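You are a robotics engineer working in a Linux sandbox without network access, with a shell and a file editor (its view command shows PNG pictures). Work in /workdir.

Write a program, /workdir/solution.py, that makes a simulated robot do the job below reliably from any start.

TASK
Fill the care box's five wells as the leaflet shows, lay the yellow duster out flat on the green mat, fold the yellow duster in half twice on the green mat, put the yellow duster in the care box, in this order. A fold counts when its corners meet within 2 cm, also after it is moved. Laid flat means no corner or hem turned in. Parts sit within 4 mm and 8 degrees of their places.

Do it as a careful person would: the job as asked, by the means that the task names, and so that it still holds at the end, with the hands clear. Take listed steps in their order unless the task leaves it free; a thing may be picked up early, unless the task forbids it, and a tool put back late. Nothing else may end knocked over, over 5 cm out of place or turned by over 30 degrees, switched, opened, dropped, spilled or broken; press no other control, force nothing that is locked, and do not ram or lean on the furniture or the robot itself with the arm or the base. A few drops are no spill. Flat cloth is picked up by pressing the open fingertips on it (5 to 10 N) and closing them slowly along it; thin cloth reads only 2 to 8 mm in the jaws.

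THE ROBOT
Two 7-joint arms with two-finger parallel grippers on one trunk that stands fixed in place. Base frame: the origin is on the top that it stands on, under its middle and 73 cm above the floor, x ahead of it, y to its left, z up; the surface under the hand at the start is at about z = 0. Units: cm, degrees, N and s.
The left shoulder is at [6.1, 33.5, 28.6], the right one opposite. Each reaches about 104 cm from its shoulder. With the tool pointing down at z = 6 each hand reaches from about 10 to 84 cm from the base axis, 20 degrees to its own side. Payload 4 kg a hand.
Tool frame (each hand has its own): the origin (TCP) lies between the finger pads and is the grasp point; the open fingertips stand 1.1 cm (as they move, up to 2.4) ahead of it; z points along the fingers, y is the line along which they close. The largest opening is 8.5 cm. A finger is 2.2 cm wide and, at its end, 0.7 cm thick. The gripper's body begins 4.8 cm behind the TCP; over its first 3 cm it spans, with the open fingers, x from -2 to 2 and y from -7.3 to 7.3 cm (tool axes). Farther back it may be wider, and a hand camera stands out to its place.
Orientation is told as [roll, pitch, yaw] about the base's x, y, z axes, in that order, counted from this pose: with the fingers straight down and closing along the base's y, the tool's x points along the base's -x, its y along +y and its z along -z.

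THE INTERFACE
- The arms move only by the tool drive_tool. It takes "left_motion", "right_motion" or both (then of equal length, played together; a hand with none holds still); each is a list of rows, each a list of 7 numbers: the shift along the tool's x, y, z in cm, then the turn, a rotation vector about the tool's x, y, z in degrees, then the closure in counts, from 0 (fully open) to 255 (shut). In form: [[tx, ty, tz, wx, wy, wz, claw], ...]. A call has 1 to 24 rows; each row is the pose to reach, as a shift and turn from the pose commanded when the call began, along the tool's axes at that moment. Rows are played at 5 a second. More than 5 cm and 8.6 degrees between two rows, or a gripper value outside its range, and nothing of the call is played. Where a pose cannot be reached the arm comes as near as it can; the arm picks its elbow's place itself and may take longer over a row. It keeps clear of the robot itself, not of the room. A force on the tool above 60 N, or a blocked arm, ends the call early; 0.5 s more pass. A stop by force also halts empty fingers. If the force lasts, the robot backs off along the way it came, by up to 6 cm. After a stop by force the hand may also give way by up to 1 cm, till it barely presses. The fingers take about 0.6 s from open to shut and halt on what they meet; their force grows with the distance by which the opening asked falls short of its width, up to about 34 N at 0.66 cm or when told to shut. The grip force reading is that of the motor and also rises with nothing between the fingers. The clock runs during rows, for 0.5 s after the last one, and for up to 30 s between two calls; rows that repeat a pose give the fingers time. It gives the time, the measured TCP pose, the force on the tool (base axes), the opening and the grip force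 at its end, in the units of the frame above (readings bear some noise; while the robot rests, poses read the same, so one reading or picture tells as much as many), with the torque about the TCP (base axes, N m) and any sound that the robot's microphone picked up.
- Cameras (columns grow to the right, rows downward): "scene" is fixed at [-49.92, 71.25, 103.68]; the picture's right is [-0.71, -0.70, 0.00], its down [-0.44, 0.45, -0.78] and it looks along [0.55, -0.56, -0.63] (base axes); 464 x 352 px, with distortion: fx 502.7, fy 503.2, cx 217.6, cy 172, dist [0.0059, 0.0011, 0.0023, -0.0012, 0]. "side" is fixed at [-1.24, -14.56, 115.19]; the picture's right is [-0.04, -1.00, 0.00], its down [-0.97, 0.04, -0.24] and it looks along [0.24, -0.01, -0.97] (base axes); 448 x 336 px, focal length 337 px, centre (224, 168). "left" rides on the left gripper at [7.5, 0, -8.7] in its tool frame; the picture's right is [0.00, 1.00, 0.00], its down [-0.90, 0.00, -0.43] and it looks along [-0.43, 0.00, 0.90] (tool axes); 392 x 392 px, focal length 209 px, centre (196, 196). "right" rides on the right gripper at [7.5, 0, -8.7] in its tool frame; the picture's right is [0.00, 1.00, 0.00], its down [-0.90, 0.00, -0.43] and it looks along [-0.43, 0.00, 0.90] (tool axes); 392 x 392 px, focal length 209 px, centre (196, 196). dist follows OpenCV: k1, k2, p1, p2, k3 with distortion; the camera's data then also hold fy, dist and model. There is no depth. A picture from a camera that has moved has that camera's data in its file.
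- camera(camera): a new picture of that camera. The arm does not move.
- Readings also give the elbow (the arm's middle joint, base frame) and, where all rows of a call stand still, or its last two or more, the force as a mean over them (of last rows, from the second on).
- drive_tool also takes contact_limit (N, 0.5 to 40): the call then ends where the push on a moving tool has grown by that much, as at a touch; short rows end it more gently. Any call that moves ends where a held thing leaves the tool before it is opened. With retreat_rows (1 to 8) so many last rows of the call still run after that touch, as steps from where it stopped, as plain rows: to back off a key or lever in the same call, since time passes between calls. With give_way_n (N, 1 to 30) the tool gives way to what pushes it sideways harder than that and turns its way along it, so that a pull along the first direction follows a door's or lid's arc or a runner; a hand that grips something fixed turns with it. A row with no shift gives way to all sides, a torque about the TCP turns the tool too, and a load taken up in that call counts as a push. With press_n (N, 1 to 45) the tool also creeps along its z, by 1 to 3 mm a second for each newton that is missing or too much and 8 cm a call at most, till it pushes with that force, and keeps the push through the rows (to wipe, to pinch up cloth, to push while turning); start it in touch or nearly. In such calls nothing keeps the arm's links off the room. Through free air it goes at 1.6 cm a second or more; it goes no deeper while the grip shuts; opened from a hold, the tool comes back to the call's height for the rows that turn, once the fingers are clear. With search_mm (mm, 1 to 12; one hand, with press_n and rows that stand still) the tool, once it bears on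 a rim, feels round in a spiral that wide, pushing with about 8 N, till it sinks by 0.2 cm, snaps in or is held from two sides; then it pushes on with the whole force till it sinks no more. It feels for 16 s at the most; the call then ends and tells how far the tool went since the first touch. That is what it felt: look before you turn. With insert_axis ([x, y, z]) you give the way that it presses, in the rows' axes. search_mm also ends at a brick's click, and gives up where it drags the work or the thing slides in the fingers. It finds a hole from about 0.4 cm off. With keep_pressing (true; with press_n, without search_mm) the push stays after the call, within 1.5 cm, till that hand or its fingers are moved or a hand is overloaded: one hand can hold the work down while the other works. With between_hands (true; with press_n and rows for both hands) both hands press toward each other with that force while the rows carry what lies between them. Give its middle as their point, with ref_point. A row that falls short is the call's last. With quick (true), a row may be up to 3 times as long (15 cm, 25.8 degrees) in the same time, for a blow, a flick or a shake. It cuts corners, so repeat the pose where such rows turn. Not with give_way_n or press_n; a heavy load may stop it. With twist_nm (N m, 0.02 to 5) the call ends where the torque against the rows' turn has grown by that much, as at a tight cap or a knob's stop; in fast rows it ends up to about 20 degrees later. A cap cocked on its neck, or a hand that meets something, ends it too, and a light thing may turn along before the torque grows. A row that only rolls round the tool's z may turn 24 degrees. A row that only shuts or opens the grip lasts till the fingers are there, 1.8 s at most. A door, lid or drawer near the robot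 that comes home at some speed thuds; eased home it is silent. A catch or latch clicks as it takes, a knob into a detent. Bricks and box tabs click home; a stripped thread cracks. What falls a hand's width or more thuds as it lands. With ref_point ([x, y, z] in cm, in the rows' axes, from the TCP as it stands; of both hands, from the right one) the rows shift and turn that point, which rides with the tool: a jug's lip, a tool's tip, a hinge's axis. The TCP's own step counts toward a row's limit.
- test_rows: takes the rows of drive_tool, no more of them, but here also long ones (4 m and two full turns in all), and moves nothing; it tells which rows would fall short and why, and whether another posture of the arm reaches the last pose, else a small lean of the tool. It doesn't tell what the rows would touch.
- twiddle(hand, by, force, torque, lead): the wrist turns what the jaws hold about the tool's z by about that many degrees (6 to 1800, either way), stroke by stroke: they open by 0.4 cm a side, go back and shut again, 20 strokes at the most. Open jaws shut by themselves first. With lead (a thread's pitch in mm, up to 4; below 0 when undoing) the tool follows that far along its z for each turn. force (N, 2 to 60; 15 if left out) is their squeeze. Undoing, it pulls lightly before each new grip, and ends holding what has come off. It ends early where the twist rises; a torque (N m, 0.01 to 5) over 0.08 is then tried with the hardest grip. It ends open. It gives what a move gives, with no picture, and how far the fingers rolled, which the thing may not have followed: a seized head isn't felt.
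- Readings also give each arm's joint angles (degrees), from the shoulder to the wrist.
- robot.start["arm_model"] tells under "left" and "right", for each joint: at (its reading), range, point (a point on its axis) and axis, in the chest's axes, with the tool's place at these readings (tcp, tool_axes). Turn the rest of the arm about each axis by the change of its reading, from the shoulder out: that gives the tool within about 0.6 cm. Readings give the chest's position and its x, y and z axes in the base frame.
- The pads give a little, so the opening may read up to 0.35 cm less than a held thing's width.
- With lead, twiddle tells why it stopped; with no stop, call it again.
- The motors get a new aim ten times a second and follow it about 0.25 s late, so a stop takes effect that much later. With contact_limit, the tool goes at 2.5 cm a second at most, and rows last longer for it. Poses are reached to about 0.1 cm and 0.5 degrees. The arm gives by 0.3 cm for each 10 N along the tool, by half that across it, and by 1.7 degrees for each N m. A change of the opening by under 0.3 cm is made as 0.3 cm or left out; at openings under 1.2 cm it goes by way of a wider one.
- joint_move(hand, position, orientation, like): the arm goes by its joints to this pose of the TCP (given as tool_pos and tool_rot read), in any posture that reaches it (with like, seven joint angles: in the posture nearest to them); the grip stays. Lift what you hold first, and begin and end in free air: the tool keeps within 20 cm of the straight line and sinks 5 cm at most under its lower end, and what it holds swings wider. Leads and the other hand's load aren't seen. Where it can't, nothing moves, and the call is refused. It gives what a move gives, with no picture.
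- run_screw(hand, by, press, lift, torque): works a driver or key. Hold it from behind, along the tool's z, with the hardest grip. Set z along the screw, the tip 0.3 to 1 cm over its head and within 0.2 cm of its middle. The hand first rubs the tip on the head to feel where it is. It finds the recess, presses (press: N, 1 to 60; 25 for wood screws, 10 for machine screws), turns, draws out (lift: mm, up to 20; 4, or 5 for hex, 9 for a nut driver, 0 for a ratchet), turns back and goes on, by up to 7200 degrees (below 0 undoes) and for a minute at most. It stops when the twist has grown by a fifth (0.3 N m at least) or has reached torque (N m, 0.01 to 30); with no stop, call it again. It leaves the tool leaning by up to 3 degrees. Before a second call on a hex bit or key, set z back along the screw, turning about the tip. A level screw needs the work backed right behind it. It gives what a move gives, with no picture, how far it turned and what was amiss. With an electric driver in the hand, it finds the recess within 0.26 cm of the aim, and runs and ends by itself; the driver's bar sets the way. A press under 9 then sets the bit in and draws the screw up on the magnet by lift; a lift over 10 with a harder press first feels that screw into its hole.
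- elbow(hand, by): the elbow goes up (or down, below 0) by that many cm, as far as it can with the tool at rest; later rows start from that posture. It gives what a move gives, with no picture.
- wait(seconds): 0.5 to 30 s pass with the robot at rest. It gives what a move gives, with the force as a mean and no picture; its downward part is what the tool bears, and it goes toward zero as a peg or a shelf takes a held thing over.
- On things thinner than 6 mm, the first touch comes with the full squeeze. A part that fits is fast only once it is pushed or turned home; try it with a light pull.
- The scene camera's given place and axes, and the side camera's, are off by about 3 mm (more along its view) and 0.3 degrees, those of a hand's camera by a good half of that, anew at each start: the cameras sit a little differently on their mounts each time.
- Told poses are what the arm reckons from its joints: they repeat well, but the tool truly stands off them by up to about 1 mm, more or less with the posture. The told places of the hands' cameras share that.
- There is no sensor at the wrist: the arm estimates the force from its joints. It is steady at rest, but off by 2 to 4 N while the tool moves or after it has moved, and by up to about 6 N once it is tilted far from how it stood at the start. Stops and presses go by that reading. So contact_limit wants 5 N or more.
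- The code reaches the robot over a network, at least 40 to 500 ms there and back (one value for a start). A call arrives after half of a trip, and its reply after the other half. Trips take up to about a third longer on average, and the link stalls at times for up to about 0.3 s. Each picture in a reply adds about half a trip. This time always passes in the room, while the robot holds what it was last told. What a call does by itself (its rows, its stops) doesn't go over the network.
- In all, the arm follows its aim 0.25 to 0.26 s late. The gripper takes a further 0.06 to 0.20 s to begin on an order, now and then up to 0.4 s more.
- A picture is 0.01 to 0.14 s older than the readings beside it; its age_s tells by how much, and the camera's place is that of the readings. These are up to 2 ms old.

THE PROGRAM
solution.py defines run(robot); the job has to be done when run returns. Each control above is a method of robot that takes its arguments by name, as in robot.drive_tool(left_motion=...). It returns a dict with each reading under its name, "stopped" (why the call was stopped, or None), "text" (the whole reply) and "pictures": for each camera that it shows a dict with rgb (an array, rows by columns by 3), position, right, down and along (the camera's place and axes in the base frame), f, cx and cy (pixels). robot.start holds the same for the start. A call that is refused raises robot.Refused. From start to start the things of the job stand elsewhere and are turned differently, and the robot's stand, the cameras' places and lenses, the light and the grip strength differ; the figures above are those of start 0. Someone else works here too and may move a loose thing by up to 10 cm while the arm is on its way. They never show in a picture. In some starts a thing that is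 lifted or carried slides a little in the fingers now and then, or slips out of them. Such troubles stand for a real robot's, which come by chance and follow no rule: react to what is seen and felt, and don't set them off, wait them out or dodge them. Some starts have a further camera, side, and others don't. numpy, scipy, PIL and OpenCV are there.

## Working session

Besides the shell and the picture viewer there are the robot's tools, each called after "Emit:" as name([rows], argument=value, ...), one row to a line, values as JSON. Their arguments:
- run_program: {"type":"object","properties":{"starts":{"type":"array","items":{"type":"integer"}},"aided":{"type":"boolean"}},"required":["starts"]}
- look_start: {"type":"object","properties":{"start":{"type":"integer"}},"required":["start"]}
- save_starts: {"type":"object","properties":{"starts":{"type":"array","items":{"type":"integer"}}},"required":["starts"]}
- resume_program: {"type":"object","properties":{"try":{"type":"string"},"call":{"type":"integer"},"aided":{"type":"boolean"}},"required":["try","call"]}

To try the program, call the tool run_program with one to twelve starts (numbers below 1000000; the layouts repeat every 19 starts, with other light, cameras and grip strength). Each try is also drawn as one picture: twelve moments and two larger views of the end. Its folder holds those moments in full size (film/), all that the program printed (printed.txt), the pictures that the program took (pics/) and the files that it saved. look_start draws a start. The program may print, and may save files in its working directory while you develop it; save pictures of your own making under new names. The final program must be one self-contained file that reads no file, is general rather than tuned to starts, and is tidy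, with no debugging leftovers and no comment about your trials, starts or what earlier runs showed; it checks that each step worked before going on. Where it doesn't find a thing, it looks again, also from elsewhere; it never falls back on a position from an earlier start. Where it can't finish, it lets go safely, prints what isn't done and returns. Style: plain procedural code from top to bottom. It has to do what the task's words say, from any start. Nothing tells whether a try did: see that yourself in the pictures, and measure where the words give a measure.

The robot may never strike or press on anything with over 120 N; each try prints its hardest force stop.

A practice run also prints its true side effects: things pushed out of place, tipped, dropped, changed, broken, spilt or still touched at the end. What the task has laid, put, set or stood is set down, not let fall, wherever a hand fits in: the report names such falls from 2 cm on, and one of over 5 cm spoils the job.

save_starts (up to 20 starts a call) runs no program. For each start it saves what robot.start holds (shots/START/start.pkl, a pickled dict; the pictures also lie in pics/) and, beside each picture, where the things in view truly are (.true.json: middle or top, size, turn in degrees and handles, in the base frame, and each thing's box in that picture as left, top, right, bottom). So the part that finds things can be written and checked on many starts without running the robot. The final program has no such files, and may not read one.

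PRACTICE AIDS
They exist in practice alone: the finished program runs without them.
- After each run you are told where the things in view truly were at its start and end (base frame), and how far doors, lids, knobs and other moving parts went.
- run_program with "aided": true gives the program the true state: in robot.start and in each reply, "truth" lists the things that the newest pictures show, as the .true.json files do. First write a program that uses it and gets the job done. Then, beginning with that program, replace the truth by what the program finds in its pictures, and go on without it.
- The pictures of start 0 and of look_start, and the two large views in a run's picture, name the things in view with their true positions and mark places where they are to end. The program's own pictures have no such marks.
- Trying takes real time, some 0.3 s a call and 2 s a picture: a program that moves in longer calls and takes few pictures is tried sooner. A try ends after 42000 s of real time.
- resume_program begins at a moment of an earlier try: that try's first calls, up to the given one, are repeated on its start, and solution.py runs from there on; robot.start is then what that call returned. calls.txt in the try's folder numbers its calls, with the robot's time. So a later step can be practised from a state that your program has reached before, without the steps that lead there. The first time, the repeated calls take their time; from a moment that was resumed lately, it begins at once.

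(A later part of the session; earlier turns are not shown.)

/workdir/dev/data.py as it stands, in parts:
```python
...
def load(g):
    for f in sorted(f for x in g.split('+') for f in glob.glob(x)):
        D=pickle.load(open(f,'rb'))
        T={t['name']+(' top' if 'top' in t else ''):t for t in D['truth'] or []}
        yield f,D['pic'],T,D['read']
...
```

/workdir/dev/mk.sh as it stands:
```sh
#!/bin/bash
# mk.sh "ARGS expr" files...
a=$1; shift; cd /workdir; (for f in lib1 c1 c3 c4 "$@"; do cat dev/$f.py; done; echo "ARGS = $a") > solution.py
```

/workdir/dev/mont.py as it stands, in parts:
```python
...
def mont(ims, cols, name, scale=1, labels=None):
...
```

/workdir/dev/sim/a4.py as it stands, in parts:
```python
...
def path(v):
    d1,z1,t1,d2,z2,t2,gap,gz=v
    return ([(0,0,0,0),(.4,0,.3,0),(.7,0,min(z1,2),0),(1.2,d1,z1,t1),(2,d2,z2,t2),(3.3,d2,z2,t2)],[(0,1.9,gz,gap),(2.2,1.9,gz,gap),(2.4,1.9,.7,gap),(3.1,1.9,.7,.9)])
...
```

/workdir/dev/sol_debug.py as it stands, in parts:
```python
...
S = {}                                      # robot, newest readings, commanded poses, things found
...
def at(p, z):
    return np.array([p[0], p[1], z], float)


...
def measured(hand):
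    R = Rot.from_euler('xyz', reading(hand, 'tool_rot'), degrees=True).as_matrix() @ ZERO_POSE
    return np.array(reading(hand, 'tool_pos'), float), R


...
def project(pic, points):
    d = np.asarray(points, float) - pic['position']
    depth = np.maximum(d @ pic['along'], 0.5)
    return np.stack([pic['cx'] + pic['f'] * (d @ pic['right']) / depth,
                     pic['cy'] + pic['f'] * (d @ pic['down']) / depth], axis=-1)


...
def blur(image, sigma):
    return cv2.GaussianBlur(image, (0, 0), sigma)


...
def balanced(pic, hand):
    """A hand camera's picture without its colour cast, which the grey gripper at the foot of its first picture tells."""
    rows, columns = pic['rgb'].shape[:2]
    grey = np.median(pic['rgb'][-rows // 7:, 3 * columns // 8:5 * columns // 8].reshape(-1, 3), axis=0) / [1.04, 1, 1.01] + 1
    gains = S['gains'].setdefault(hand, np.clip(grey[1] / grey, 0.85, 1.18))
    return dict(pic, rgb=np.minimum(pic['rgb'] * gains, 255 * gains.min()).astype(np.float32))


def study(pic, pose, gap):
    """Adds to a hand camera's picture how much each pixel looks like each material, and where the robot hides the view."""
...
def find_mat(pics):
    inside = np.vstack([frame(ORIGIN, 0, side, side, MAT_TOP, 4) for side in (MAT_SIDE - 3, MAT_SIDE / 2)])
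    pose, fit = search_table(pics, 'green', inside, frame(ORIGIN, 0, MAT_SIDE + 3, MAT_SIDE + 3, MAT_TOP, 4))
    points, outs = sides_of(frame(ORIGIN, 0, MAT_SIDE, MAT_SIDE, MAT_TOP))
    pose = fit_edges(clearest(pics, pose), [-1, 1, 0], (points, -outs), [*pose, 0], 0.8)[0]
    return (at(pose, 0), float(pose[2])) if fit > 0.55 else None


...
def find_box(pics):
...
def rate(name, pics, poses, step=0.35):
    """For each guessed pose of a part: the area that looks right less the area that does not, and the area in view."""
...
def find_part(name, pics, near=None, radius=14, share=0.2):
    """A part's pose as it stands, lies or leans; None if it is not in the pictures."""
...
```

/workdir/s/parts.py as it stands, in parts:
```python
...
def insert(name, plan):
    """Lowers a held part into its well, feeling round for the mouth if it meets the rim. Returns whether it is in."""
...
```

```bash
cd /workdir; cat s/models.py s/vision.py; cat dev/t88.py; ls runs/069_start150 | head -50; head -60 runs/069_start150/log.txt
```

```text
# ---------------------------------------------------------------- finding the parts

def pot(colour):
    bands = [(0, 0, 'white'), (1, 0, 'white'), (1, 0.4, colour), (1, 0.8, 'white'), (1, 3.3, colour),
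             (1, 4.0, 'white'), (1, 4.5, colour), (1, 5.6, colour), (0, 5.6, None)]
    return dict(size=(3.4, 3.4, 5.6), bare=3.25, colour=colour, profile=bands)


# For each part: its size, the height left bare under the fingertips when it is gripped, its telling
# colour, and its profile as (share of its width, height, material from there on).
PARTS = {
    'jar': dict(size=(4.8, 4.8, 4.8), bare=3.15, colour='gold', profile=[
        (0, 0, 'gold'), (1, 0, 'gold'), (1, 0.7, 'white'), (1, 2.4, 'gold'), (1, 4.8, 'gold'), (0, 4.8, None)]),
    'bottle': dict(size=(3.6, 3.6, 10.6), bare=4.2, colour='amber', profile=[
        (0, 0, 'amber'), (1, 0, 'amber'), (1, 1.8, 'white'), (1, 5.3, 'amber'), (1, 6.6, 'amber'),
        (0.55, 8.9, 'black'), (0.55, 10.6, 'black'), (0, 10.6, None)]),
    'green pot': pot('sage'),
    'blue pot': pot('blue'),
    'cork': dict(size=(4.5, 2.4, 7.0), bare=4.4, colour='cork', profile=[
        (0, 0, 'cork'), (1, 0, 'cork'), (1, 7.0, 'cork'), (0, 7.0, None)]),
}


def section(name, step):
    """A part's cross-section: its corners, the middles of its sides and their normals, scaled by length."""
    a, b = PARTS[name]['size'][:2]
    corners = ring(ORIGIN, a / 2, 0, int(np.pi * a / step) + 1) if a == b else frame(ORIGIN, 0, a, b, 0, step)
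    sides = np.roll(corners, -1, 0) - corners
    return corners, corners + sides / 2, np.cross(sides, UP)


def skin(name, step):
    """Patches of a part's surface about its middle: places, normals scaled by area, materials."""
    size, profile = PARTS[name]['size'], PARTS[name]['profile']
    places, normals, materials = [], [], []
    for (r0, z0, material), (r1, z1, _) in zip(profile, profile[1:]):
        count = int(np.ceil(np.hypot((r1 - r0) * size[1] / 2, z1 - z0) / step))
        for f in (np.arange(count) + 0.5) / count:
            r = r0 + f * (r1 - r0)
            _, middles, outs = section(name, step / max(r, 0.3))
            places.append(r * middles + (z0 + f * (z1 - z0) - size[2] / 2) * UP)
            normals.append(((z1 - z0) * outs - (r1 - r0) * np.outer((middles * outs).sum(axis=1), UP)) * r / count)
            materials += [material] * len(middles)
    return np.vstack(places), np.vstack(normals), np.array(materials)


SKINS = {(name, step): skin(name, step) for name in PARTS for step in (0.8, 0.35)}


def part_axes(poses):
    """Axes of a part for each pose (x, y, z, heading, tilt, spin); its top points along the heading as it tilts."""
    return Rot.from_euler('ZYZ', np.atleast_2d(poses)[:, 3:], degrees=True).as_matrix()


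def half_height(name, axes):
    size, up = np.array(PARTS[name]['size']), np.abs(axes[:, 2])
    if size[0] == size[1]:
        return (np.hypot(up[:, 0], up[:, 1]) * size[0] + up[:, 2] * size[2]) / 2
    return up @ size / 2


def resting(name, poses):
    """The poses with their heights set so that the part touches what is under it."""
    return np.column_stack([poses[:, :2], floor_under(poses) + half_height(name, part_axes(poses)), poses[:, 3:]])


def rate(name, pics, poses, step=0.35):
    """For each guessed pose of a part: the area that looks right less the area that does not, and the area in view."""
    places, normals, materials = SKINS[name, step]
    axes = part_axes(poses).transpose(0, 2, 1)
    points, facing = poses[:, None, :3] + places @ axes, normals @ axes
    weights = np.where(materials == PARTS[name]['colour'], 1, 0.4) * (points[..., 2] > floor_under(poses)[:, None])
    gain, seen = np.zeros(len(poses)), np.zeros(len(poses))
    for pic in pics:
        ray, uv = pic['position'] - points, project(pic, points)
        area = np.maximum((ray * facing).sum(axis=2), 0) * pic['position'][2] ** 2 / np.maximum(ray[..., 2], 3) ** 3
        area *= sample(pic['open'], uv) * weights
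        right = sum((area[:, materials == m] * sample(pic['maps'][m], uv[:, materials == m])).sum(axis=1)
                    for m in set(materials))
        whole = area.sum(axis=1)
        gain += np.maximum(2 * right - whole, -0.3 * whole)
        seen += whole
    return gain, seen


def find_part(name, pics, near=None, radius=14, share=0.2):
    """A part's pose as it stands, lies or leans; None if it is not in the pictures."""
    xs, ys = np.arange(-3, S['box'][0][0] + 10), np.arange(-66, S['mat'][0][1] + 12)
    places, hint = grid(xs, ys, 0), 0
    places[:, 2] = floor_under(places) + 3.5
    for pic in pics:
        plan = sample(pic['maps'][PARTS[name]['colour']] * pic['open'], project(pic, places.reshape(len(xs), -1, 3)))
        hint = np.maximum(hint, blur(plan, 1.2) - blur(plan, 4))
    hint = hint.ravel() * (1 if near is None else np.hypot(*(places - near[:3])[:, :2].T) < radius)
    hint *= np.min([np.hypot(*(places - foot)[:, :2].T) for foot in (ORIGIN, *SHOULDER.values())], axis=0) > 6
    places = places[np.argsort(-hint)[:min(300, int((hint > 0.06).sum()))]]
    if not len(places):
        return None
    if name == 'cork':
        kinds = [[(a, tilt, spin) for a in range(0, 180, 20)] for tilt, spin in ((0, 0), (90, 0), (90, 90))]
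    else:
        kinds = [[(0, 0, 0)], [(0, 180, 0)]] + [[(a + b, 90, 0) for a in range(0, 180, 30)] for b in (0, 180)]
    starts, found = [] if near is None or near[4] % 90 else [near], []
    for kind in kinds:
        poses = resting(name, np.array([[*p, *angles] for p in places for angles in kind]))
        starts.append(poses[np.argmax(rate(name, pics, poses, 0.8)[0])])
    for pose in starts:
        pose, gain = climb(lambda guesses: rate(name, pics, resting(name, guesses))[0], pose,
                           [0.5, 0.5, 0, 8 * (name == 'cork' or pose[4] == 90), 0, 0], 4)
        pose = resting(name, pose[None])[0]
        found.append((gain * (1 if pose[4] == 0 else 0.88), pose))
        if pose[4] == 90 and len(pics) > 1:
            pose, gain = climb(lambda guesses: rate(name, pics, guesses, 0.8)[0], pose, [0.6, 0.6, 0.6, 8, 10, 0], 3)
            if pose[2] - half_height(name, part_axes(pose))[0] > -0.5:
                found.append((0.76 * gain, pose))
    pose = max(found, key=lambda f: f[0])[1]
    gain, seen = rate(name, pics, pose[None])
    S['fit'] = (gain[0], gain[0] / (seen[0] + 1e-6), [round(f[0], 1) for f in found])  #D
    expected = near is not None and dist(pose, near) < 1
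    return pose if gain[0] > max(2.5, (0.05 if expected else share) * seen[0]) and dist(pose, ORIGIN) > 5.5 else None


def part_edges(name, eye):
    """Points on the edges of a part as seen from eye, in its own axes, and the edges' directions."""
    size, profile = PARTS[name]['size'], np.array([p[:2] for p in PARTS[name]['profile'][1:-1]])
    corners, middles, outs = section(name, 0.15)
    front = ((eye - middles) * outs).sum(axis=1) > 0
    points, directions = [], []
    for r, z in profile:
        shown = front | (z == size[2])
        points.append(r * middles[shown] + (z - size[2] / 2) * UP)
        directions.append(np.cross(UP, outs[shown]))
    levels = np.arange(0.1, size[2], 0.15)
    levels = levels[np.interp(levels, profile[:, 1], profile[:, 0]) == 1]
    for corner in corners[front != np.roll(front, 1)]:
        points.append(corner + np.outer(levels - size[2] / 2, UP))
        directions.append(np.tile(0.15 * UP, (len(levels), 1)))
    return np.vstack(points), np.vstack(directions)


def unspeckled(tone):
    """A picture's tone with the specks of cork wiped out, and a further channel that tells where they were."""
    def morph(image, kind, size):
        return cv2.morphologyEx(image, kind, np.ones((size, size)))

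    rough = morph(morph(morph(tone[..., 2].copy(), cv2.MORPH_GRADIENT, 5), cv2.MORPH_CLOSE, 5), cv2.MORPH_OPEN, 15)
    return np.dstack([0.3 * morph(tone, cv2.MORPH_CLOSE, 9), 4 * np.clip(morph(rough, cv2.MORPH_ERODE, 5), 0.08, 0.3)])


def fit_held(name, pic, middle, axes, R):
    """Middle and axes of a part in the jaws of a tool with axes R, from its edges in the hand camera's picture."""
    def posed(guesses):
        spun = Rot.from_rotvec(np.outer(guesses[:, 3], R[:, 1]), degrees=True).as_matrix() @ axes
        return middle + guesses[:, :1] * np.cross(R[:, 1], UP) + guesses[:, 1:2] * R[:, 1] + guesses[:, 2:3] * UP, spun

    plain = unspeckled(pic['tone']) if name == 'cork' else pic['tone']
    guess = np.zeros(4)
    for reach in (4, 2, 1):
        (m,), (A,) = posed(guess[None])
        points, directions = part_edges(name, (pic['position'] - m) @ A)
        uv = project(pic, m + points @ A.T)
        along = project(pic, m + (points + directions) @ A.T) - uv
        length = np.linalg.norm(along, axis=1)
        across = reach * along[:, ::-1] * [1, -1] / length[:, None]
        weights = length * sample(cv2.erode(pic['open'], np.ones((5, 5))), uv[None])[0]
        tone = blur(plain, 0.6 * reach)

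        def score(guesses):
            ms, As = posed(guesses)
            uv = project(pic, ms[:, None] + points @ As.transpose(0, 2, 1))
            step = np.linalg.norm(sample(tone, uv + across) - sample(tone, uv - across), axis=2)
            return np.sqrt(step + 0.03) @ weights / weights.sum() - np.abs(guesses) @ [0.08, 0.06, 0.2, 0.03]

        guess = climb(score, guess, np.array([0.06, 0.06, 0.06, 0.8]) * reach, 3)[0]
    S['guess'] = guess  #D
    return [x[0] for x in posed(guess[None])]


# ---------------------------------------------------------------- seeing

MAST = (((-3.8, -3.8, 4), (3.8, 3.8, 8)), ((-11, -2.7, 8), (6.5, 2.7, 11)),
        *(((-0.3 * z - 4, -2.2, 10 + z), (-0.3 * z + 2.5, 2.2, 15 + z)) for z in range(0, 30, 5)))


def project(pic, points):
    d = np.asarray(points, float) - pic['position']
    depth = np.maximum(d @ pic['along'], 0.5)
    return np.stack([pic['cx'] + pic['f'] * (d @ pic['right']) / depth,
                     pic['cy'] + pic['f'] * (d @ pic['down']) / depth], axis=-1)


def sample(image, uv):
    """Values of an image at a table of picture positions; 0 outside."""
    uv = (uv - 0.5).astype(np.float32)
    return cv2.remap(image, uv[..., 0], uv[..., 1], cv2.INTER_LINEAR)


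def blur(image, sigma):
    return cv2.GaussianBlur(image, (0, 0), sigma)


def between(x, low, high, soft):
    return np.clip(np.minimum(x - low, high - x) / soft + 0.5, 0, 1)


def cover(pic, points):
    """The part of a picture that a convex thing with these points covers."""
    mask, ahead = np.zeros(pic['rgb'].shape[:2], np.uint8), points[(points - pic['position']) @ pic['along'] > 0]
    if len(ahead):
        cv2.fillConvexPoly(mask, cv2.convexHull(project(pic, ahead).astype(np.int32)), 1)
    return mask > 0


def corners_of(low, high):
    return np.array([[x, y, z] for x in (low[0], high[0]) for y in (low[1], high[1]) for z in (low[2], high[2])])


def balanced(pic, hand):
    """A hand camera's picture without its colour cast, which the grey gripper at the foot of its first picture tells."""
    rows, columns = pic['rgb'].shape[:2]
    grey = np.median(pic['rgb'][-rows // 7:, 3 * columns // 8:5 * columns // 8].reshape(-1, 3), axis=0) / [1.04, 1, 1.01] + 1
    gains = S['gains'].setdefault(hand, np.clip(grey[1] / grey, 0.85, 1.18))
    return dict(pic, rgb=np.minimum(pic['rgb'] * gains, 255 * gains.min()).astype(np.float32))


def study(pic, pose, gap):
    """Adds to a hand camera's picture how much each pixel looks like each material, and where the robot hides the view."""
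    rgb = pic['rgb'].astype(np.float32)
    pic['tone'] = tone = np.log(blur(rgb, 0.7) + 8)
    red, blue, light = tone[..., 0] - tone[..., 1], tone[..., 2] - tone[..., 1], tone[..., 1]
    shade = np.clip(70 * np.log(rgb[..., 1] + 8) - 140, 0, 255).astype(np.uint8)
    speckle = blur(cv2.medianBlur(cv2.absdiff(shade, cv2.medianBlur(shade, 7)), 5).astype(np.float32), 1)
    tan = between(blur(red + blue, 1), -0.3, 0.075, 0.06) * between(blur(red - blue, 1), 0.12, 0.8, 0.1)
    gold = between(red, -0.08, 0.47, 0.08) * between(blue, -3, -0.38, 0.12)
    glare = between(red, -0.05, 0.07, 0.04) * between(light, 5.15, 9, 0.2) * np.interp(blue, [-0.25, -0.1, 0.04, 0.08], [1, 0.55, 0.55, 0])
    pic['maps'] = dict(
        sage=between(red, -0.3, -0.06, 0.06) * between(blue, -0.2, 0.09, 0.06),
        blue=between(blue, 0.095, 0.6, 0.08) * between(red, -0.4, 0.04, 0.06),
        gold=np.maximum(gold, glare).astype(np.float32),
        amber=between(red, 0.33, 1.5, 0.1) * between(blue, -3, -0.24, 0.12),
        white=between(red + blue, -0.16, 0.05, 0.06) * between(red - blue, -0.08, 0.28, 0.08) * between(light, 4.5, 9, 0.4),
        black=between(red, -0.1, 0.1, 0.06) * between(blue, -0.08, 0.16, 0.06) * between(light, 0, 4.9, 0.5),
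        cork=tan * between(speckle, 2.6, 99, 1.6) * between(blur(light, 1.5), 4.1, 9, 0.3),
        wood=tan * between(light, 4.7, 9, 0.3),
        green=between(red, -1, -0.25, 0.1) * between(blue, -0.4, 0.05, 0.06))
    tip = np.interp(gap, [4, 8.5], [TIP, 1.1])
    hidden = np.zeros(light.shape, bool)
    for s in (1, -1):
        for low, high in (((-1.2, s * gap / 2, tip - 3.8), (1.2, s * (gap / 2 + 0.9), tip + 0.1)),
                          ((-2, s * (gap / 2 + 0.2), -6), (1.7, s * 7.5, tip - 3.6)), ((-3, 0, -7), (2.2, s * 7.5, -4.8))):
            hidden |= cover(pic, corners_of(low, high) @ pose[1].T + pose[0])
    for low, high in MAST:
        hidden |= cover(pic, corners_of(low, high))
    pic['open'] = (~hidden).astype(np.float32)
    return pic


def climb(score, start, steps, rounds=5):
    """Pattern search for the best of score, which rates a whole table of guesses at once."""
    best, steps = np.array(start, float), np.array(steps, float)
    free = np.flatnonzero(steps)
    moves = np.zeros((3 ** len(free), len(best)))
    moves[:, free] = np.array(list(np.ndindex(*[3] * len(free)))) - 1
    moves = moves[np.argsort(np.abs(moves).sum(axis=1), kind='stable')]
    moves = moves[np.abs(moves).sum(axis=1) <= 2]
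    for _ in range(rounds):
        for _ in range(8):
            values = score(best + moves * steps)
            k = int(np.argmax(values))
            best = best + moves[k] * steps
            if k == 0:
                break
        steps = steps / 2
    return best, float(values[k])


import sys,pickle,glob,numpy as np,cv2
sys.path.insert(0,'dev'); import sol_debug as s
from mont import mont
np.set_printoptions(precision=2,suppress=True,linewidth=200)
fs=sorted(glob.glob('/tmp/mock/start8/p*over_jar.pkl'))[1:3]
s.S.update(mat=(np.array([39.5,23.5,0]),0.),box=(np.array([41,-13.5,0]),0.)); ims=[]
for f in fs:
    d=pickle.load(open(f,'rb')); s.S['last']=d['read']; h=min(s.HANDS,key=lambda h:np.linalg.norm(s.measured(h)[0]-d['pic']['position']))
    s.S['box']=(s.at([t for t in d['truth'] if t['name']=='care box'][0]['centre'],0),0.)
    pic=s.study(d['pic'],s.measured(h),8.5); ims.append(pic['rgb'])
    print(h,pic['position'],s.S['box'],s.rate('jar',[pic],np.array([[26.75,-12,2.4,-4,90,0],[24.06,-11.8,2.4,-4,90,0]])))
    print(s.find_part('jar',[pic],np.array([26.69,-12.06,2.4,354,90,0]),13,0.4),s.S['fit'])
mont(ims,2,'v/a.png',1)
calls.txt
film
film.png
log.txt
p01_first.pkl
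p02_first.pkl
p03_leaflet.pkl
p04_survey.pkl
p05_survey.pkl
p06_over_jar.pkl
p07_over_jar.pkl
p08_over_jar.pkl
p09_view.pkl
p10_view.pkl
p11_over_jar.pkl
p12_view.pkl
p13_view.pkl
p14_over_jar.pkl
p15_view.pkl
p16_view.pkl
p17_over_jar.pkl
p18_over_jar.pkl
p19_view.pkl
p20_view.pkl
p21_over_jar.pkl
p22_view.pkl
p23_view.pkl
p24_over_jar.pkl
p25_view.pkl
p26_view.pkl
p27_over_jar.pkl
p28_over_jar.pkl
p29_view.pkl
p30_view.pkl
p31_over_jar.pkl
pics
printed.txt
solution.py
[  6.0|  23|5] leaflet 0.08309178799390793 0.18127723038196564 (197, 297) (176, 293)
[ 33.7|  92|12] found jar [ 37.81 -13.31   3.2    0.     0.     0.  ] ([22.0, -36.8, 2.4], -178.0, 0) [67.57  0.77]
[ 33.7|  92|12] found bottle [ 7.   -8.06  5.3   0.    0.    0.  ] ([7.0, -8.1, 5.3], 6.0, 0) [67.57  0.77]
[ 33.7|  92|12] found green pot [  0.75 -24.38   2.8    0.     0.     0.  ] ([0.6, -24.5, 2.8], -6.0, 0) [67.57  0.77]
[ 33.7|  92|12] found blue pot [11.12  6.19  2.8   0.    0.    0.  ] ([11.0, 6.1, 2.8], 116.0, 0) [67.57  0.77]
[ 33.7|  92|12] found cork [ 18.56 -15.94   3.5   85.     0.     0.  ] ([18.5, -16.0, 3.5], -6.0, 0) [67.57  0.77]
[ 41.4| 112|16] PLAN jar right 1 cost 1 tilt 0 w 4.8 [ 37.81 -13.31   6.3 ] 30 15 False True [ 34.37 -13.83  10.05]
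[ 46.0| 123|20] found jar [ 41.06 -13.38   3.2    0.     0.     0.  ] ([22.0, -36.8, 2.4], -178.0, 0) [26.91  0.7 ]
[ 46.0| 123|20] MOVED jar [ 37.81 -13.31   3.2    0.     0.     0.  ] [ 41.06 -13.38   3.2    0.     0.     0.  ]
[ 46.0| 126|22] PLAN jar right 1 cost 1 tilt 0 w 4.8 [ 41.06 -13.38   6.3 ] 30 15 False True [ 35.95 -13.71  10.05]
[ 50.8| 133|26] found jar [ 41.31 -12.25   3.2    0.     0.     0.  ] ([22.0, -36.8, 2.4], -178.0, 0) [30.92  0.74]
[ 50.8| 133|26] MOVED jar [ 41.06 -13.38   3.2    0.     0.     0.  ] [ 41.31 -12.25   3.2    0.     0.     0.  ]
[ 50.8| 137|28] PLAN jar right 1 cost 1 tilt 0 w 4.8 [ 41.31 -12.25   6.3 ] 30 15 False True [ 36.07 -13.18  10.05]
[ 55.3| 146|32] found jar [ 41.88 -12.75   3.2    0.     0.     0.  ] ([22.0, -36.8, 2.4], -178.0, 0) [30.65  0.72]
[ 62.4| 163|35] gripped right [41.9, -12.75, 6.3] F [-0.1, 1.2, -2.2] gap 0.0 gf 20.6 q [ 26  34  -4 112   4  34  -3]
[ 70.6| 184|42] found jar [ 40.19 -12.38   3.2    0.     0.     0.  ] ([22.0, -36.8, 2.4], -178.0, 0) [37.3   0.56]
[ 70.6| 189|44] PLAN jar right 1 cost 1 tilt 0 w 4.8 [ 40.19 -12.38   6.3 ] 30 15 False True [ 35.53 -13.29  10.05]
[ 76.8| 201|48] found jar [ 41.   -12.25   3.2    0.     0.     0.  ] ([22.0, -36.8, 2.4], -178.0, 0) [28.93  0.7 ]
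[ 83.7| 213|51] gripped right [40.99, -12.22, 6.3] F [0.0, 0.0, 0.5] gap 0.0 gf 21.5 q [ 28  34  -4 113   4  33  -4]
[ 91.7| 232|58] found jar [ 41.09 -12.7    7.1   89.    72.5    0.  ] ([22.0, -36.8, 2.4], -178.0, 0) [44.71  0.5 ]
[ 99.4| 251|62] PLAN jar left stand cost 28 tilt -50 w 4.8 [ 41.11 -11.3    7.82] 89 30 False True [33.19 -3.22 10.32]
[106.5| 265|66] NOT THERE jar [ 41.09 -12.7    7.1   89.    72.5    0.  ] None
[120.4| 296|74] found jar [ 40.44 -12.06   3.2    0.     0.     0.  ] ([22.0, -36.8, 2.4], -178.0, 0) [36.38  0.56]
[120.4| 302|76] PLAN jar right 1 cost 1 tilt 0 w 4.8 [ 40.44 -12.06   6.3 ] 30 15 False True [ 35.65 -13.14  10.05]
[126.6| 312|80] found jar [ 41.38 -13.     3.2    0.     0.     0.  ] ([22.0, -36.8, 2.4], -178.0, 0) [29.37  0.69]
[126.6| 312|80] MOVED jar [ 40.44 -12.06   3.2    0.     0.     0.  ] [ 41.38 -13.     3.2    0.     0.     0.  ]
[126.6| 316|82] PLAN jar right 1 cost 1 tilt 0 w 4.8 [ 41.38 -13.     6.3 ] 30 15 False True [ 36.1  -13.52  10.05]
[131.2| 324|86] found jar [ 41.62 -13.25   3.2    0.     0.     0.  ] ([22.0, -36.8, 2.4], -178.0, 0) [30.59  0.72]
[139.7| 342|90] gripped right [41.63, -13.21, 6.33] F [1.4, 0.1, -0.8] gap 0.0 gf 22.6 q [ 25  34  -6 113   6  33  -5]
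[148.6| 367|97] found jar [ 40.44 -12.62   3.2    0.     0.     0.  ] ([22.0, -36.8, 2.4], -178.0, 0) [42.78  0.65]
[148.6| 373|99] PLAN jar right 1 cost 1 tilt 0 w 4.8 [ 40.44 -12.62   6.3 ] 30 15 False True [ 35.65 -13.4   10.05]
[154.4| 380|103] found jar [ 40.88 -12.     3.2    0.     0.     0.  ] ([22.0, -36.8, 2.4], -178.0, 0) [28.1   0.68]
[162.8| 399|107] gripped right [40.88, -12.04, 6.29] F [-0.8, 1.7, -0.8] gap 0.0 gf 22.1 q [ 27  34  -6 113   6  33  -6]
[178.7| 441|116] found jar [ 43.44 -16.76   6.05 268.   102.5    0.  ] ([22.0, -36.8, 2.4], -178.0, 0) [39.24  0.47]
[178.7| 446|118] PLAN jar left lie cost 78 tilt 0 w 4.8 [ 43.42 -17.25   6.94] -92 -45 False True [39.61 -4.55  9.44]
[187.4| 462|122] NOT THERE jar [ 43.44 -16.76   6.05 268.   102.5    0.  ] [ 46.12 -18.19   3.2    0.     0.     0.  ]
[200.8| 495|130] found jar [ 41.25 -16.12   3.2    0.     0.     0.  ] ([22.0, -36.8, 2.4], -178.0, 0) [37.94  0.56]
[200.8| 501|132] PLAN jar right 1 cost 1 tilt 0 w 4.8 [ 41.25 -16.12   6.3 ] 30 15 False True [ 36.08 -14.96  10.05]
[206.2| 510|136] found jar [ 41.75 -17.75   3.2    0.     0.     0.  ] ([22.0, -36.8, 2.4], -178.0, 0) [31.32  0.72]
[206.2| 511|136] MOVED jar [ 41.25 -16.12   3.2    0.     0.     0.  ] [ 41.75 -17.75   3.2    0.     0.     0.  ]
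[206.2| 514|138] PLAN jar right 1 cost 1 tilt 0 w 4.8 [ 41.75 -17.75   6.3 ] 30 15 False True [ 36.37 -15.67  10.05]
[211.5| 524|142] found jar [ 41.75 -17.5    3.2    0.     0.     0.  ] ([22.0, -36.8, 2.4], -178.0, 0) [32.05  0.75]
[220.0| 543|146] gripped right [41.75, -17.49, 6.25] F [-2.2, 0.5, -2.7] gap 0.0 gf 22.1 q [ 20  33  -4 116   5  32   2]
[227.4| 560|153] found jar [ 40.25 -13.25   3.2    0.     0.     0.  ] ([22.0, -36.8, 2.4], -178.0, 0) [41.3   0.63]
[227.4| 566|155] PLAN jar right 1 cost 1 tilt 0 w 4.8 [ 40.25 -13.25   6.3 ] 30 15 False True [ 35.56 -13.69  10.05]
[233.4| 575|159] found jar [ 40.75 -12.     3.2    0.     0.     0.  ] ([22.0, -36.8, 2.4], -178.0, 0) [24.47  0.6 ]
[233.4| 575|159] MOVED jar [ 40.25 -13.25   3.2    0.     0.     0.  ] [ 40.75 -12.     3.2    0.     0.     0.  ]
[233.4| 575|159] FAILED the jar does not go into its well
```

```bash
cd /workdir; cat s/debug.py s/places.py; cat dev/t79.py; echo ------; cat dev/t86.py; echo -----; cat dev/mont.py; nproc
```

```text
import pickle, time
np.set_printoptions(precision=2, suppress=True, linewidth=200)
LIMIT = 2550; T0 = time.time(); S.update(calls=0, n=0, truth={})
def log(*a):
    with open('log.txt', 'a') as f:
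        print('[%5.1f|%4.0f|%d]' % (S['last']['clock'], time.time() - T0, S['calls']), *a, file=f)
def said(r):
    return [l for l in r['text'].split('\n') if not l.startswith(('left_', 'right_', 'chest', 'clock', 'truth'))]
def keep(r, cam, tag):
    S['calls'] += 1; S['n'] += 1
    for t in r.get('truth') or []: S['truth'][t['name'] + (' top' if 'top' in t else '')] = t
    pickle.dump({'pic': r['pictures'][cam], 'truth': r.get('truth'), 'read': {k: v for k, v in S['last'].items() if k not in ('pictures', 'truth', 'text')}}, open('p%02d_%s.pkl' % (S['n'], tag or cam), 'wb'))
def show(h, tag=''):
    r = S['last']
    log(tag, h, r[h + '_tool_pos'], 'F', r[h + '_wrist_force'], 'gap', r[h + '_finger_gap'], 'gf', r[h + '_grip_force'], 'q', np.round(r[h + '_joint angles']).astype(int))
def shows(hands, tag=''):
    for h in hands: show(h, tag)
def true(name):
    for t in S['last'].get('truth') or []: S['truth'][t['name'] + (' top' if 'top' in t else '')] = t
    return S['truth'].get(name)
def du(tag=''):
    t = true('yellow duster')
    if t: log(tag, 'duster', t['own_corners'], t['top_z'], t['lies_open'])
NAMES = {'jar': 'beeswax jar', 'bottle': 'oak oil bottle', 'green pot': 'green touch-up pot', 'blue pot': 'blue touch-up pot', 'cork': 'cork block'}
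def told(name):
    t = true(NAMES[name])
    log('found', name, S['parts'][name], t and (t['centre'], t['yaw'], t['tilt']), np.round(S['fit'][:2], 2))


def pairs(tag):
    t = true('yellow duster')
    if t:
        C = np.array(t['own_corners']); log('RESULT', tag, sorted(round(float(np.linalg.norm(C[i] - C[j])), 1) for i in range(4) for j in range(i)))


def zs(tag):
    t = true('yellow duster')
    if t:
        C = np.array(t['own_corners']); c = C.mean(axis=0)
        o = [int(np.argmax((C - c)[:, :2] @ v)) for v in ([1, 1], [-1, 1], [-1, -1], [1, -1])]
        log('%-8s' % tag, ' '.join('%s%d %s' % (n, k, C[k]) for n, k in zip('FL NL NR FR'.split(), o)), t['top_z'], [reading(h, 'finger_gap') for h in HANDS])


def AIDED():
    return 'truth' in S['robot'].start
# ---------------------------------------------------------------- finding the mat and the box

MAT_SIDE, MAT_TOP = 42.0, 0.2
BOX_LENGTH, BOX_WIDTH, BOX_RIM, BOX_WALL = 28.0, 25.0, 3.6, 0.8
INSERT_WIDTH = 6.2
WELL_TOP, WELL_ROW = 3.0, -10.11            # height of the wells' mouths; their row, from the box's middle
WELLS = ((9.2, 1.9), (4.0, 2.5), (-1.2, 1.8), (-5.7, 1.8))     # place along the row, radius
SLOT = (-9.8, 4.7, 2.6)                  # place along the row, length, width
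ORIGIN = np.zeros(3)


def placed(points, poses):
    """Points of a level thing for each pose (x, y, yaw[, rise])."""
    c, s = np.cos(np.radians(poses[:, 2:3])), np.sin(np.radians(poses[:, 2:3]))
    x, y, z = points.T
    return np.stack([poses[:, :1] + c * x - s * y, poses[:, 1:2] + s * x + c * y, z + poses[:, 3:].sum(1, keepdims=True)], -1)


def grid(xs, ys, z):
    return np.array([[x, y, z] for x in xs for y in ys], float)


def search_table(pics, material, inside, outside):
    """The pose (x, y, yaw) at which the points inside show the material and those outside do not, and how well."""
    points = np.vstack([inside, outside])
    signs = np.concatenate([np.full(len(inside), 1 / len(inside)), np.full(len(outside), -1 / len(outside))]) / 2
    votes = [blur((2 * pic['maps'][material] - 1) * pic['open'], 1.5) for pic in pics]

    def score(poses):
        world = placed(points, poses)
        return np.clip(sum(sample(v, project(pic, world)) for pic, v in zip(pics, votes)), -1, 1) @ signs

    poses = np.array([[x, y, a] for x in range(16, 66, 3) for y in range(-60, 62, 3) for a in range(-36, 37, 12)], float)
    return max((climb(score, pose, [1.5, 1.5, 4], 4) for pose in poses[np.argsort(-score(poses))[:4]]), key=lambda r: r[1])


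def sides_of(loop):
    """The middles of a loop's sides and their outward directions."""
    outs = np.cross(np.roll(loop, -1, 0) - loop, UP)
    return (loop + np.roll(loop, -1, 0)) / 2, outs / np.linalg.norm(outs, axis=1, keepdims=True)


def fit_edges(pic, tint, edges, pose, step, hidden=False):
    """Shifts a level thing (x, y, yaw, rise) till the tint grows across its edges. Returns its pose and the contrast."""
    points, across = edges
    pose = np.array(pose, float)
    free = cv2.erode(pic['open'] * ~np.asarray(hidden), np.ones((7, 7)), borderValue=0)
    weights = sample(free, project(pic, placed(points, pose[None])))[0]
    pixel = np.linalg.norm(at(pose, 0) - pic['position']) / pic['f']
    for reach in (step, step / 2, 0):
        image = blur(pic['tone'] @ np.float32(tint), max(0.6 * reach / pixel, 0.3))
        gap = max(reach, pixel) * across

        def score(poses):
            a, b = (sample(image, project(pic, placed(points + s * gap, poses))) for s in (1, -1))
            return np.tanh(3 * (a - b)) @ weights / max(weights.sum(), 1)

        size = max(reach / 2, 0.06)
        pose, contrast = climb(score, pose, [size, size, 2 * size, size * (reach < step)], 3)
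    return pose, contrast


def clearest(pics, pose):
    """The picture that shows a place best."""
    return min(pics, key=lambda pic: np.linalg.norm(project(pic, at(pose, 0)) - [pic['cx'], 0.6 * pic['cy']]))


def find_mat(pics):
    inside = np.vstack([frame(ORIGIN, 0, side, side, MAT_TOP, 4) for side in (MAT_SIDE - 3, MAT_SIDE / 2)])
    pose, fit = search_table(pics, 'green', inside, frame(ORIGIN, 0, MAT_SIDE + 3, MAT_SIDE + 3, MAT_TOP, 4))
    points, outs = sides_of(frame(ORIGIN, 0, MAT_SIDE, MAT_SIDE, MAT_TOP))
    pose = fit_edges(clearest(pics, pose), [-1, 1, 0], (points, -outs), [*pose, 0], 0.8)[0]
    return (at(pose, 0), float(pose[2])) if fit > 0.55 else None


def floor_under(points):
    """Height of what lies under points: the table, the mat, the box's floor or its insert."""
    z = np.zeros(len(points))
    for (centre, yaw), low, high, top in ((S['mat'], (-21, -21), (21, 21), MAT_TOP), (S['box'], (-14, -12.5), (14, 12.5), BOX_WALL),
                                          (S['box'], (-14, -12.5), (-7, 12.5), WELL_TOP)):
        local = (points[:, :2] - centre[:2]) @ turn(UP, yaw)[:2, :2]
        z[((local > low) & (local < high)).all(axis=1)] = top
    return z


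def fit_box(pic, pose, step, hidden=False):
    """The box's pose (x, y, yaw, rise) from where its pale wood meets the table and the dark insert, and from the wells."""
    eye = (pic['position'] - at(pose, 0)) @ turn(UP, pose[2])
    wall, facing = sides_of(frame(ORIGIN, 0, BOX_LENGTH, BOX_WIDTH, BOX_RIM, 0.8))
    wall[((eye - wall) * facing).sum(axis=1) > 0, 2] = 0
    insert, outs = sides_of(frame([WELL_ROW, 0], 0, INSERT_WIDTH, BOX_WIDTH - 2 * BOX_WALL, WELL_TOP, 0.6))
    beyond = ((eye - insert) * outs).sum(axis=1) > 0
    insert[beyond, 2] = np.where(outs[beyond, 0] > 0.5, BOX_WALL, BOX_RIM)
    mouths = [ring([WELL_ROW, along], radius, WELL_TOP, 40) for along, radius in WELLS]
    mouths.append(frame([WELL_ROW, SLOT[0]], 0, *SLOT[1:], WELL_TOP, 0.3))
    edges = [(wall, -facing), (insert, outs)] + [sides_of(mouth) for mouth in mouths]
    return fit_edges(pic, [0.5, 0.5, 0], [np.vstack(e) for e in zip(*edges)], [*pose[:3], 0], step, hidden)


def find_box(pics):
    inside = np.vstack([grid(range(-5, 13, 4), range(-10, 11, 4), 1.5),
                        frame(ORIGIN, 0, BOX_LENGTH - BOX_WALL, BOX_WIDTH - BOX_WALL, BOX_RIM, 4)])
    outside = np.vstack([grid((-11.5, -8.5), range(-10, 11, 2), WELL_TOP),
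                         frame(ORIGIN, 0, BOX_LENGTH + 4, BOX_WIDTH + 4, 2, 3)])
    pose, fit = search_table(pics, 'wood', inside, outside)
    pose = fit_box(clearest(pics, pose), pose, 0.7)[0]
    return (at(pose, 0), float(pose[2])) if fit > 0.4 else None


from ld import *
import pickle,collections
out=collections.defaultdict(list); G=[]
for dd in sorted(glob.glob('/workdir/runs/04[56]_*')):
    s.S.update(gains={},parts={},seated=set())
    for f in sorted(glob.glob(dd+'/p*.pkl'),key=lambda f:int(f.split('/p')[-1].split('_')[0])):
        tag=f.split('/p')[-1].split('_',1)[1][:-4]
        if tag=='heap': break
        d=pickle.load(open(f,'rb')); s.S['last']=d['read']; T={t['name']+(' top' if 'top' in t else ''):t for t in d['truth']}
        hand=min(s.HANDS,key=lambda h:np.linalg.norm(s.measured(h)[0]-d['pic']['position']))
        b=s.balanced(d['pic'],hand)
        if 'green mat top' in T: s.S['mat']=(s.at(T['green mat top']['top'],0),0.)
        if 'care box' in T: s.S['box']=(s.at(T['care box']['centre'],0),0.)
        if not tag.startswith(('survey','over','view')): continue
        P=[s.study(dict(p),s.measured(hand),8.5) for p in (d['pic'],b)]
        for name,full in s.NAMES.items():
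            t=T.get(full)
            if not t or t['tilt']>3: continue
            pose=np.array([*t['centre'],t['yaw'] if name=='cork' else 0,0,0.])
            R=[]
            for pic in P:
                p,g=s.climb(lambda Q:s.rate(name,[pic],Q)[0],pose,[.2,.2,0,0,0,0],2); g,sn=s.rate(name,[pic],p[None]); R.append((g[0]/(sn[0]+1e-6),sn[0],s.dist(p,pose)))
            if R[0][1]>12: out[name].append([R[0][0],R[1][0],R[0][2],R[1][2]])
    G+=list(s.S['gains'].values())
print(np.percentile(G,[0,50,100],axis=0))
for n,A in out.items(): print(n,len(A),*np.percentile(A,[2,10,25,50],axis=0).T[:2],np.mean(A,axis=0)[2:])
r='068_start146'; s.S.update(gains={},mat=(np.array([34.5,18.5,0]),0.),box=(np.array([36,-18.5,0]),0.))
def lb(n):
    p=ld(r,n); return s.study(s.balanced(p,'left' if glob.glob('/workdir/runs/%s/pics/%03d_left.png'%(r,n)) else 'right'),p['pose'],8.5)
lb(2);lb(3); print(s.S['gains'])
for ns in ((88,94),(88,94,98),(104,107),(121,127,133),(248,251),(248,251,257),(280,286),(280,286,293)):
    print(ns,s.find_part('bottle',[lb(n) for n in ns],share=0),np.round(s.S['fit'][:2],2))
------
from ld import *
import time
def both(run,n,gap=8.5):
    p=ld(run,n,gap); h='left' if glob.glob('/workdir/runs/%s/pics/%03d_left.png'%(run,n)) else 'right'
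    return p, s.study(s.balanced(p,h),p['pose'],gap)
for st in range(135,147):
    run='068_start%d'%st; s.S.update(gains={},parts={},seated=set())
    ns=sorted(int(f.split('/')[-1][:3]) for f in glob.glob('/workdir/runs/%s/pics/*.png'%run) if not f.split('/')[-1].startswith('000'))
    P=[both(run,n) for n in ns[:3]]; out=[]
    for k in (0,1):
        pics=[p[k] for p in P[:2]]; s.S['mat'],s.S['box']=s.find_mat(pics),s.find_box(pics)
        msgs=[]; s.log=lambda *a:msgs.append(a); s.move=lambda *a,**k:True; s.picture=lambda *a:P[2][k]
        try: w=list(s.read_leaflet())[2]
        except s.Failed: w='FAIL'
        out.append('mat %s box %s %s %.2f %.2f'%(np.array([*s.S['mat'][0][:2],s.S['mat'][1]]),np.array([*s.S['box'][0][:2],s.S['box'][1]]),w,msgs[0][1],msgs[0][2]))
    s.log=lambda *a:None
    d=[]
    for n in ns[-12::3]:
        a,b=both(run,n); ya,yb=s.yellow(a['rgb'].astype(np.float32)),s.yellow(b['rgb']); d.append('%d/%+d'%(ya.sum(),yb.sum()-ya.sum()))
    print(st,*out,sep='\n   '); print('   yellow',*d,{h:g.round(2).tolist() for h,g in s.S['gains'].items()})
-----
import cv2, numpy as np
def mont(ims, cols, name, scale=1, labels=None):
    ims=[cv2.resize(i,None,fx=scale,fy=scale,interpolation=cv2.INTER_CUBIC if scale>1 else cv2.INTER_AREA) if scale!=1 else i.copy() for i in ims]
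    h=max(i.shape[0] for i in ims); w=max(i.shape[1] for i in ims)
    rows=(len(ims)+cols-1)//cols
    out=np.zeros((rows*h,cols*w,3),np.uint8)
    for k,i in enumerate(ims):
        if i.ndim==2: i=np.dstack([i]*3)
        i=np.ascontiguousarray(i)
        if labels: cv2.putText(i,str(labels[k]),(3,14),0,0.5,(255,0,255),1)
        out[k//cols*h:k//cols*h+i.shape[0],k%cols*w:k%cols*w+i.shape[1]]=i
    cv2.imwrite(name,out[:,:,::-1])
2
```

```bash
cd /workdir; cat > dev/t90.py <<'E'
import sys,pickle,glob,numpy as np,cv2
sys.path.insert(0,'dev'); import sol_debug as s
from mont import mont
ims=[]
for f in ['p04_survey','p05_survey','p06_over_jar','p09_view']:
    d=pickle.load(open('runs/069_start150/%s.pkl'%f,'rb')); s.S['last']=d['read']; h=min(s.HANDS,key=lambda h:np.linalg.norm(s.measured(h)[0]-d['pic']['position']))
    pic=s.study(d['pic'],s.measured(h),8.5); ims.append(np.clip(pic['rgb'],0,255).astype(np.uint8)); ims.append(np.dstack([pic['maps']['gold']*255]*3).astype(np.uint8))
    uv=s.project(pic,np.array([[42,-13,0.8],[22,-36.8,4.8]])).astype(int)
    for u,v in uv:
        if 0<=u<392 and 0<=v<392: print(f,h,u,v,pic['rgb'][v-2:v+3,u-2:u+3].mean((0,1)),(pic['tone'][v,u]-pic['tone'][v,u,1]).round(3),pic['tone'][v,u,1])
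mont(ims,4,'v/a.png',1)
E
python3 dev/t90.py
```

```text
p04_survey right 126 25 [254.6  254.12 215.24] [ 0.    0.   -0.17] 5.5673337
p04_survey right 255 147 [254.2  214.48 117.88] [ 0.17  0.   -0.57] 5.405804
p05_survey left 358 24 [253.8  252.92 215.28] [ 0.    0.   -0.16] 5.562391
p06_over_jar right 216 144 [253.88 228.2  185.68] [ 0.11  0.   -0.2 ] 5.452401
p06_over_jar right 291 375 [49.96 49.64 49.76] [0.01 0.   0.01] 4.044788
p09_view right 198 154 [254.44 252.96 207.96] [ 0.01  0.   -0.2 ] 5.556216
p09_view right 333 274 [231.04 195.24 112.44] [ 0.16  0.   -0.54] 5.3101807
```

View /workdir/v/a.png

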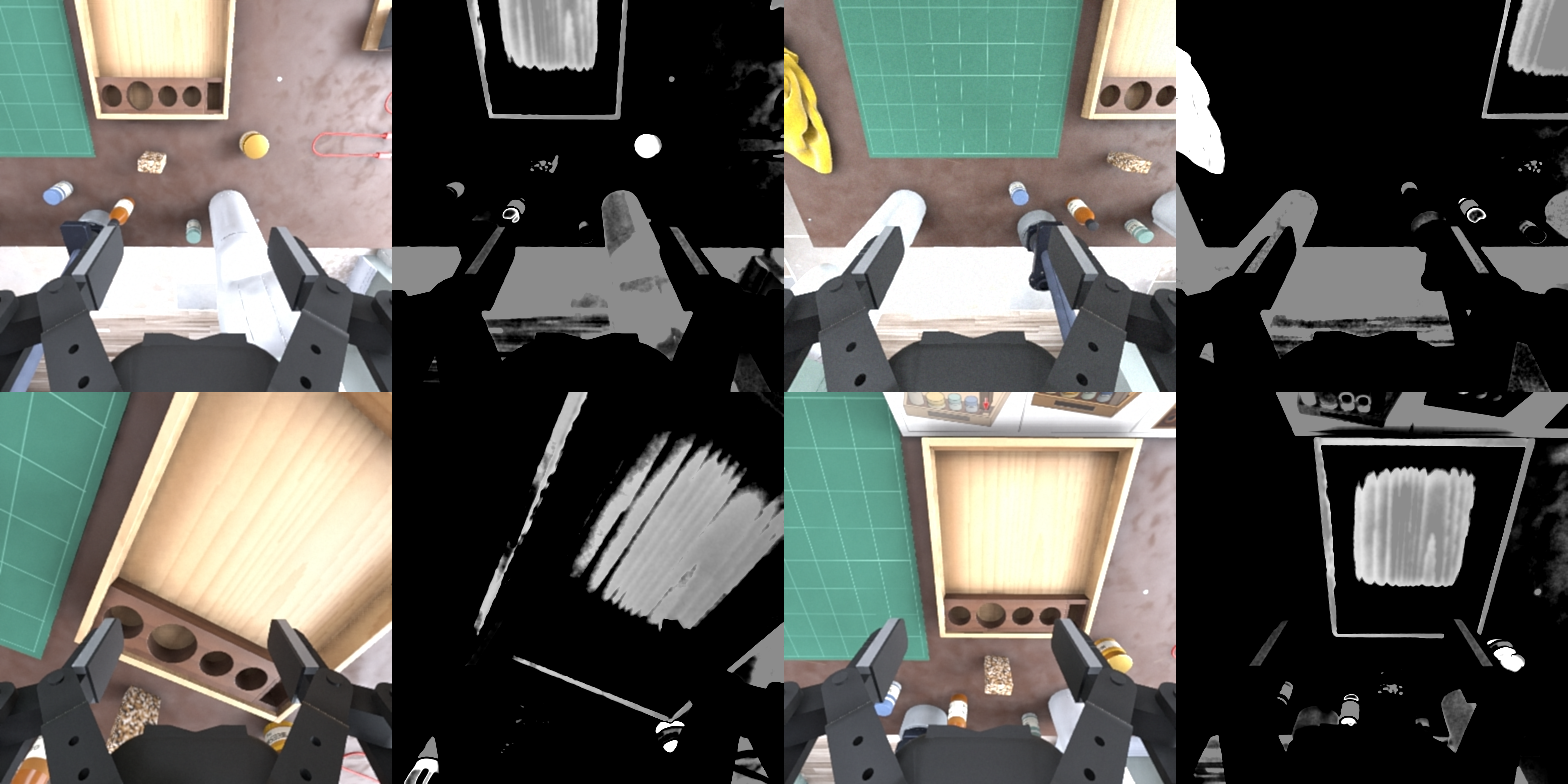

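```bash
cd /workdir; cp dev/sol_debug.py dev/sol_old.py
python3 - <<'E'
p='s/vision.py'; t=open(p).read()
old="""    pic['maps'] = dict(
        sage="""
new="""    glare = glare.astype(np.float32)
    glare *= np.clip(2 - 6 * blur(glare, 5 * pic['f'] / max(pic['position'][2], 20)), 0, 1)     # only in lid-sized patches
    pic['maps'] = dict(
        sage="""
assert old in t
t=t.replace(old,new).replace("gold=np.maximum(gold, glare).astype(np.float32),","gold=np.maximum(gold, glare),")
open(p,'w').write(t)
E
cat mk.sh; cp solution.py /tmp/fallback.py; ./mk.sh vision places models parts cloth fold main; cp solution.py dev/sol_debug.py; cp /tmp/fallback.py solution.py
cat > dev/t91.py <<'E'
import sys,pickle,glob,numpy as np,cv2,time
sys.path.insert(0,'dev'); import sol_debug as s, sol_old as o
np.set_printoptions(precision=2,suppress=True,linewidth=200)
A=[]
for dd in sorted(glob.glob('/workdir/runs/04[56]_*')+glob.glob('/workdir/runs/069_*')):
    for m in (s,o): m.S.update(gains={},parts={},seated=set()); m.log=lambda *a:None
    for f in sorted(glob.glob(dd+'/p*.pkl'),key=lambda f:int(f.split('/p')[-1].split('_')[0])):
        tag=f.split('/p')[-1].split('_',1)[1][:-4]
        if tag=='heap': break
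        if not tag.startswith(('first','survey','over_jar','seat_jar','view')): continue
        d=pickle.load(open(f,'rb')); T={t['name']+(' top' if 'top' in t else ''):t for t in d['truth']}
        R=[]
        for m in (o,s):
            m.S['last']=d['read']
            hand=min(m.HANDS,key=lambda h:np.linalg.norm(m.measured(h)[0]-d['pic']['position']))
            b=m.balanced(d['pic'],hand)
            if 'green mat top' in T: m.S['mat']=(m.at(T['green mat top']['top'],0),0.)
            if 'care box' in T: m.S['box']=(m.at(T['care box']['centre'],0),0.)
            t=T.get('beeswax jar')
            if tag=='first' or not t or t['tilt']>3: continue
            pic=m.study(b,m.measured(hand),8.5); pose=np.array([*t['centre'],0,0,0.])
            g,sn=m.rate('jar',[pic],pose[None]); R+=[g[0]/(sn[0]+1e-6),sn[0]]
        if R and R[1]>10:
            A.append(R)
            if R[0]-R[2]>0.1: print(f[13:],np.array(R))
A=np.array(A); print(len(A),np.percentile(A[:,[0,2]],[0,2,10,25,50],axis=0).T)
def L(n):
    d=pickle.load(open(glob.glob('runs/069_start150/p%02d_*.pkl'%n)[0],'rb')); s.S['last']=d['read']
    h=min(s.HANDS,key=lambda h:np.linalg.norm(s.measured(h)[0]-d['pic']['position'])); t=time.time()
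    p=s.study(s.balanced(d['pic'],h),s.measured(h),8.5); L.t=time.time()-t; return p
s.S.update(gains={}); P=[L(1),L(2)]; s.S['mat'],s.S['box']=s.find_mat(P),s.find_box(P)
for ns in ((1,2,4,5),(6,),(7,),(9,10),(12,13),(19,20),(22,23)):
    print(ns,s.find_part('jar',[L(n) for n in ns]),s.S['fit'],L.t)
E
time python3 dev/t91.py
```

```text
#!/bin/bash
cd /workdir; (cat s/motion.py s/debug.py; for f in "$@"; do cat s/$f.py; done) > solution.py
python3 dev/lint.py solution.py
178 [[-0.13  0.25  0.49  0.65  0.75]
 [-0.13  0.25  0.49  0.65  0.75]]
(1, 2, 4, 5) [ 22.06 -36.94   2.4    0.     0.     0.  ] (np.float64(31.09504329504245), np.float64(0.5165366927896694), [31.1, 19.7, 17.0, 17.0]) 0.02646923065185547
(6,) None (np.float64(0.0), np.float64(0.0), [0.0, 0.0, 0.0, 0.0]) 0.03688406944274902
(7,) None (np.float64(0.1895169144114084), np.float64(0.1713528305199151), [-0.2, 0.0, 0.0, 0.2]) 0.0361018180847168
(9, 10) None (np.float64(0.9063078088428811), np.float64(0.2846164230561261), [0.0, 0.0, 0.7, 0.8, 0.8, 0.8]) 0.029670238494873047
(12, 13) [ 21.94 -37.06   2.4    0.     0.     0.  ] (np.float64(17.144848065536575), np.float64(0.5535909400503982), [17.1, 3.5, 8.9, 9.7, 8.9, 9.7]) 0.032480478286743164
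(19, 20) [ 21.88 -37.06   2.4    0.     0.     0.  ] (np.float64(12.494264166253714), np.float64(0.4912535562043564), [12.5, 0.0, 6.1, 7.3, 6.3, 7.3]) 0.030762195587158203
(22, 23) [ 21.88 -36.94   2.4    0.     0.     0.  ] (np.float64(16.07641674429092), np.float64(0.5501715262198464), [16.1, 0.0, 0.7, 10.1, 7.6]) 0.029151439666748047
real	0m16.245s
user	0m15.221s
sys	0m1.044s
```

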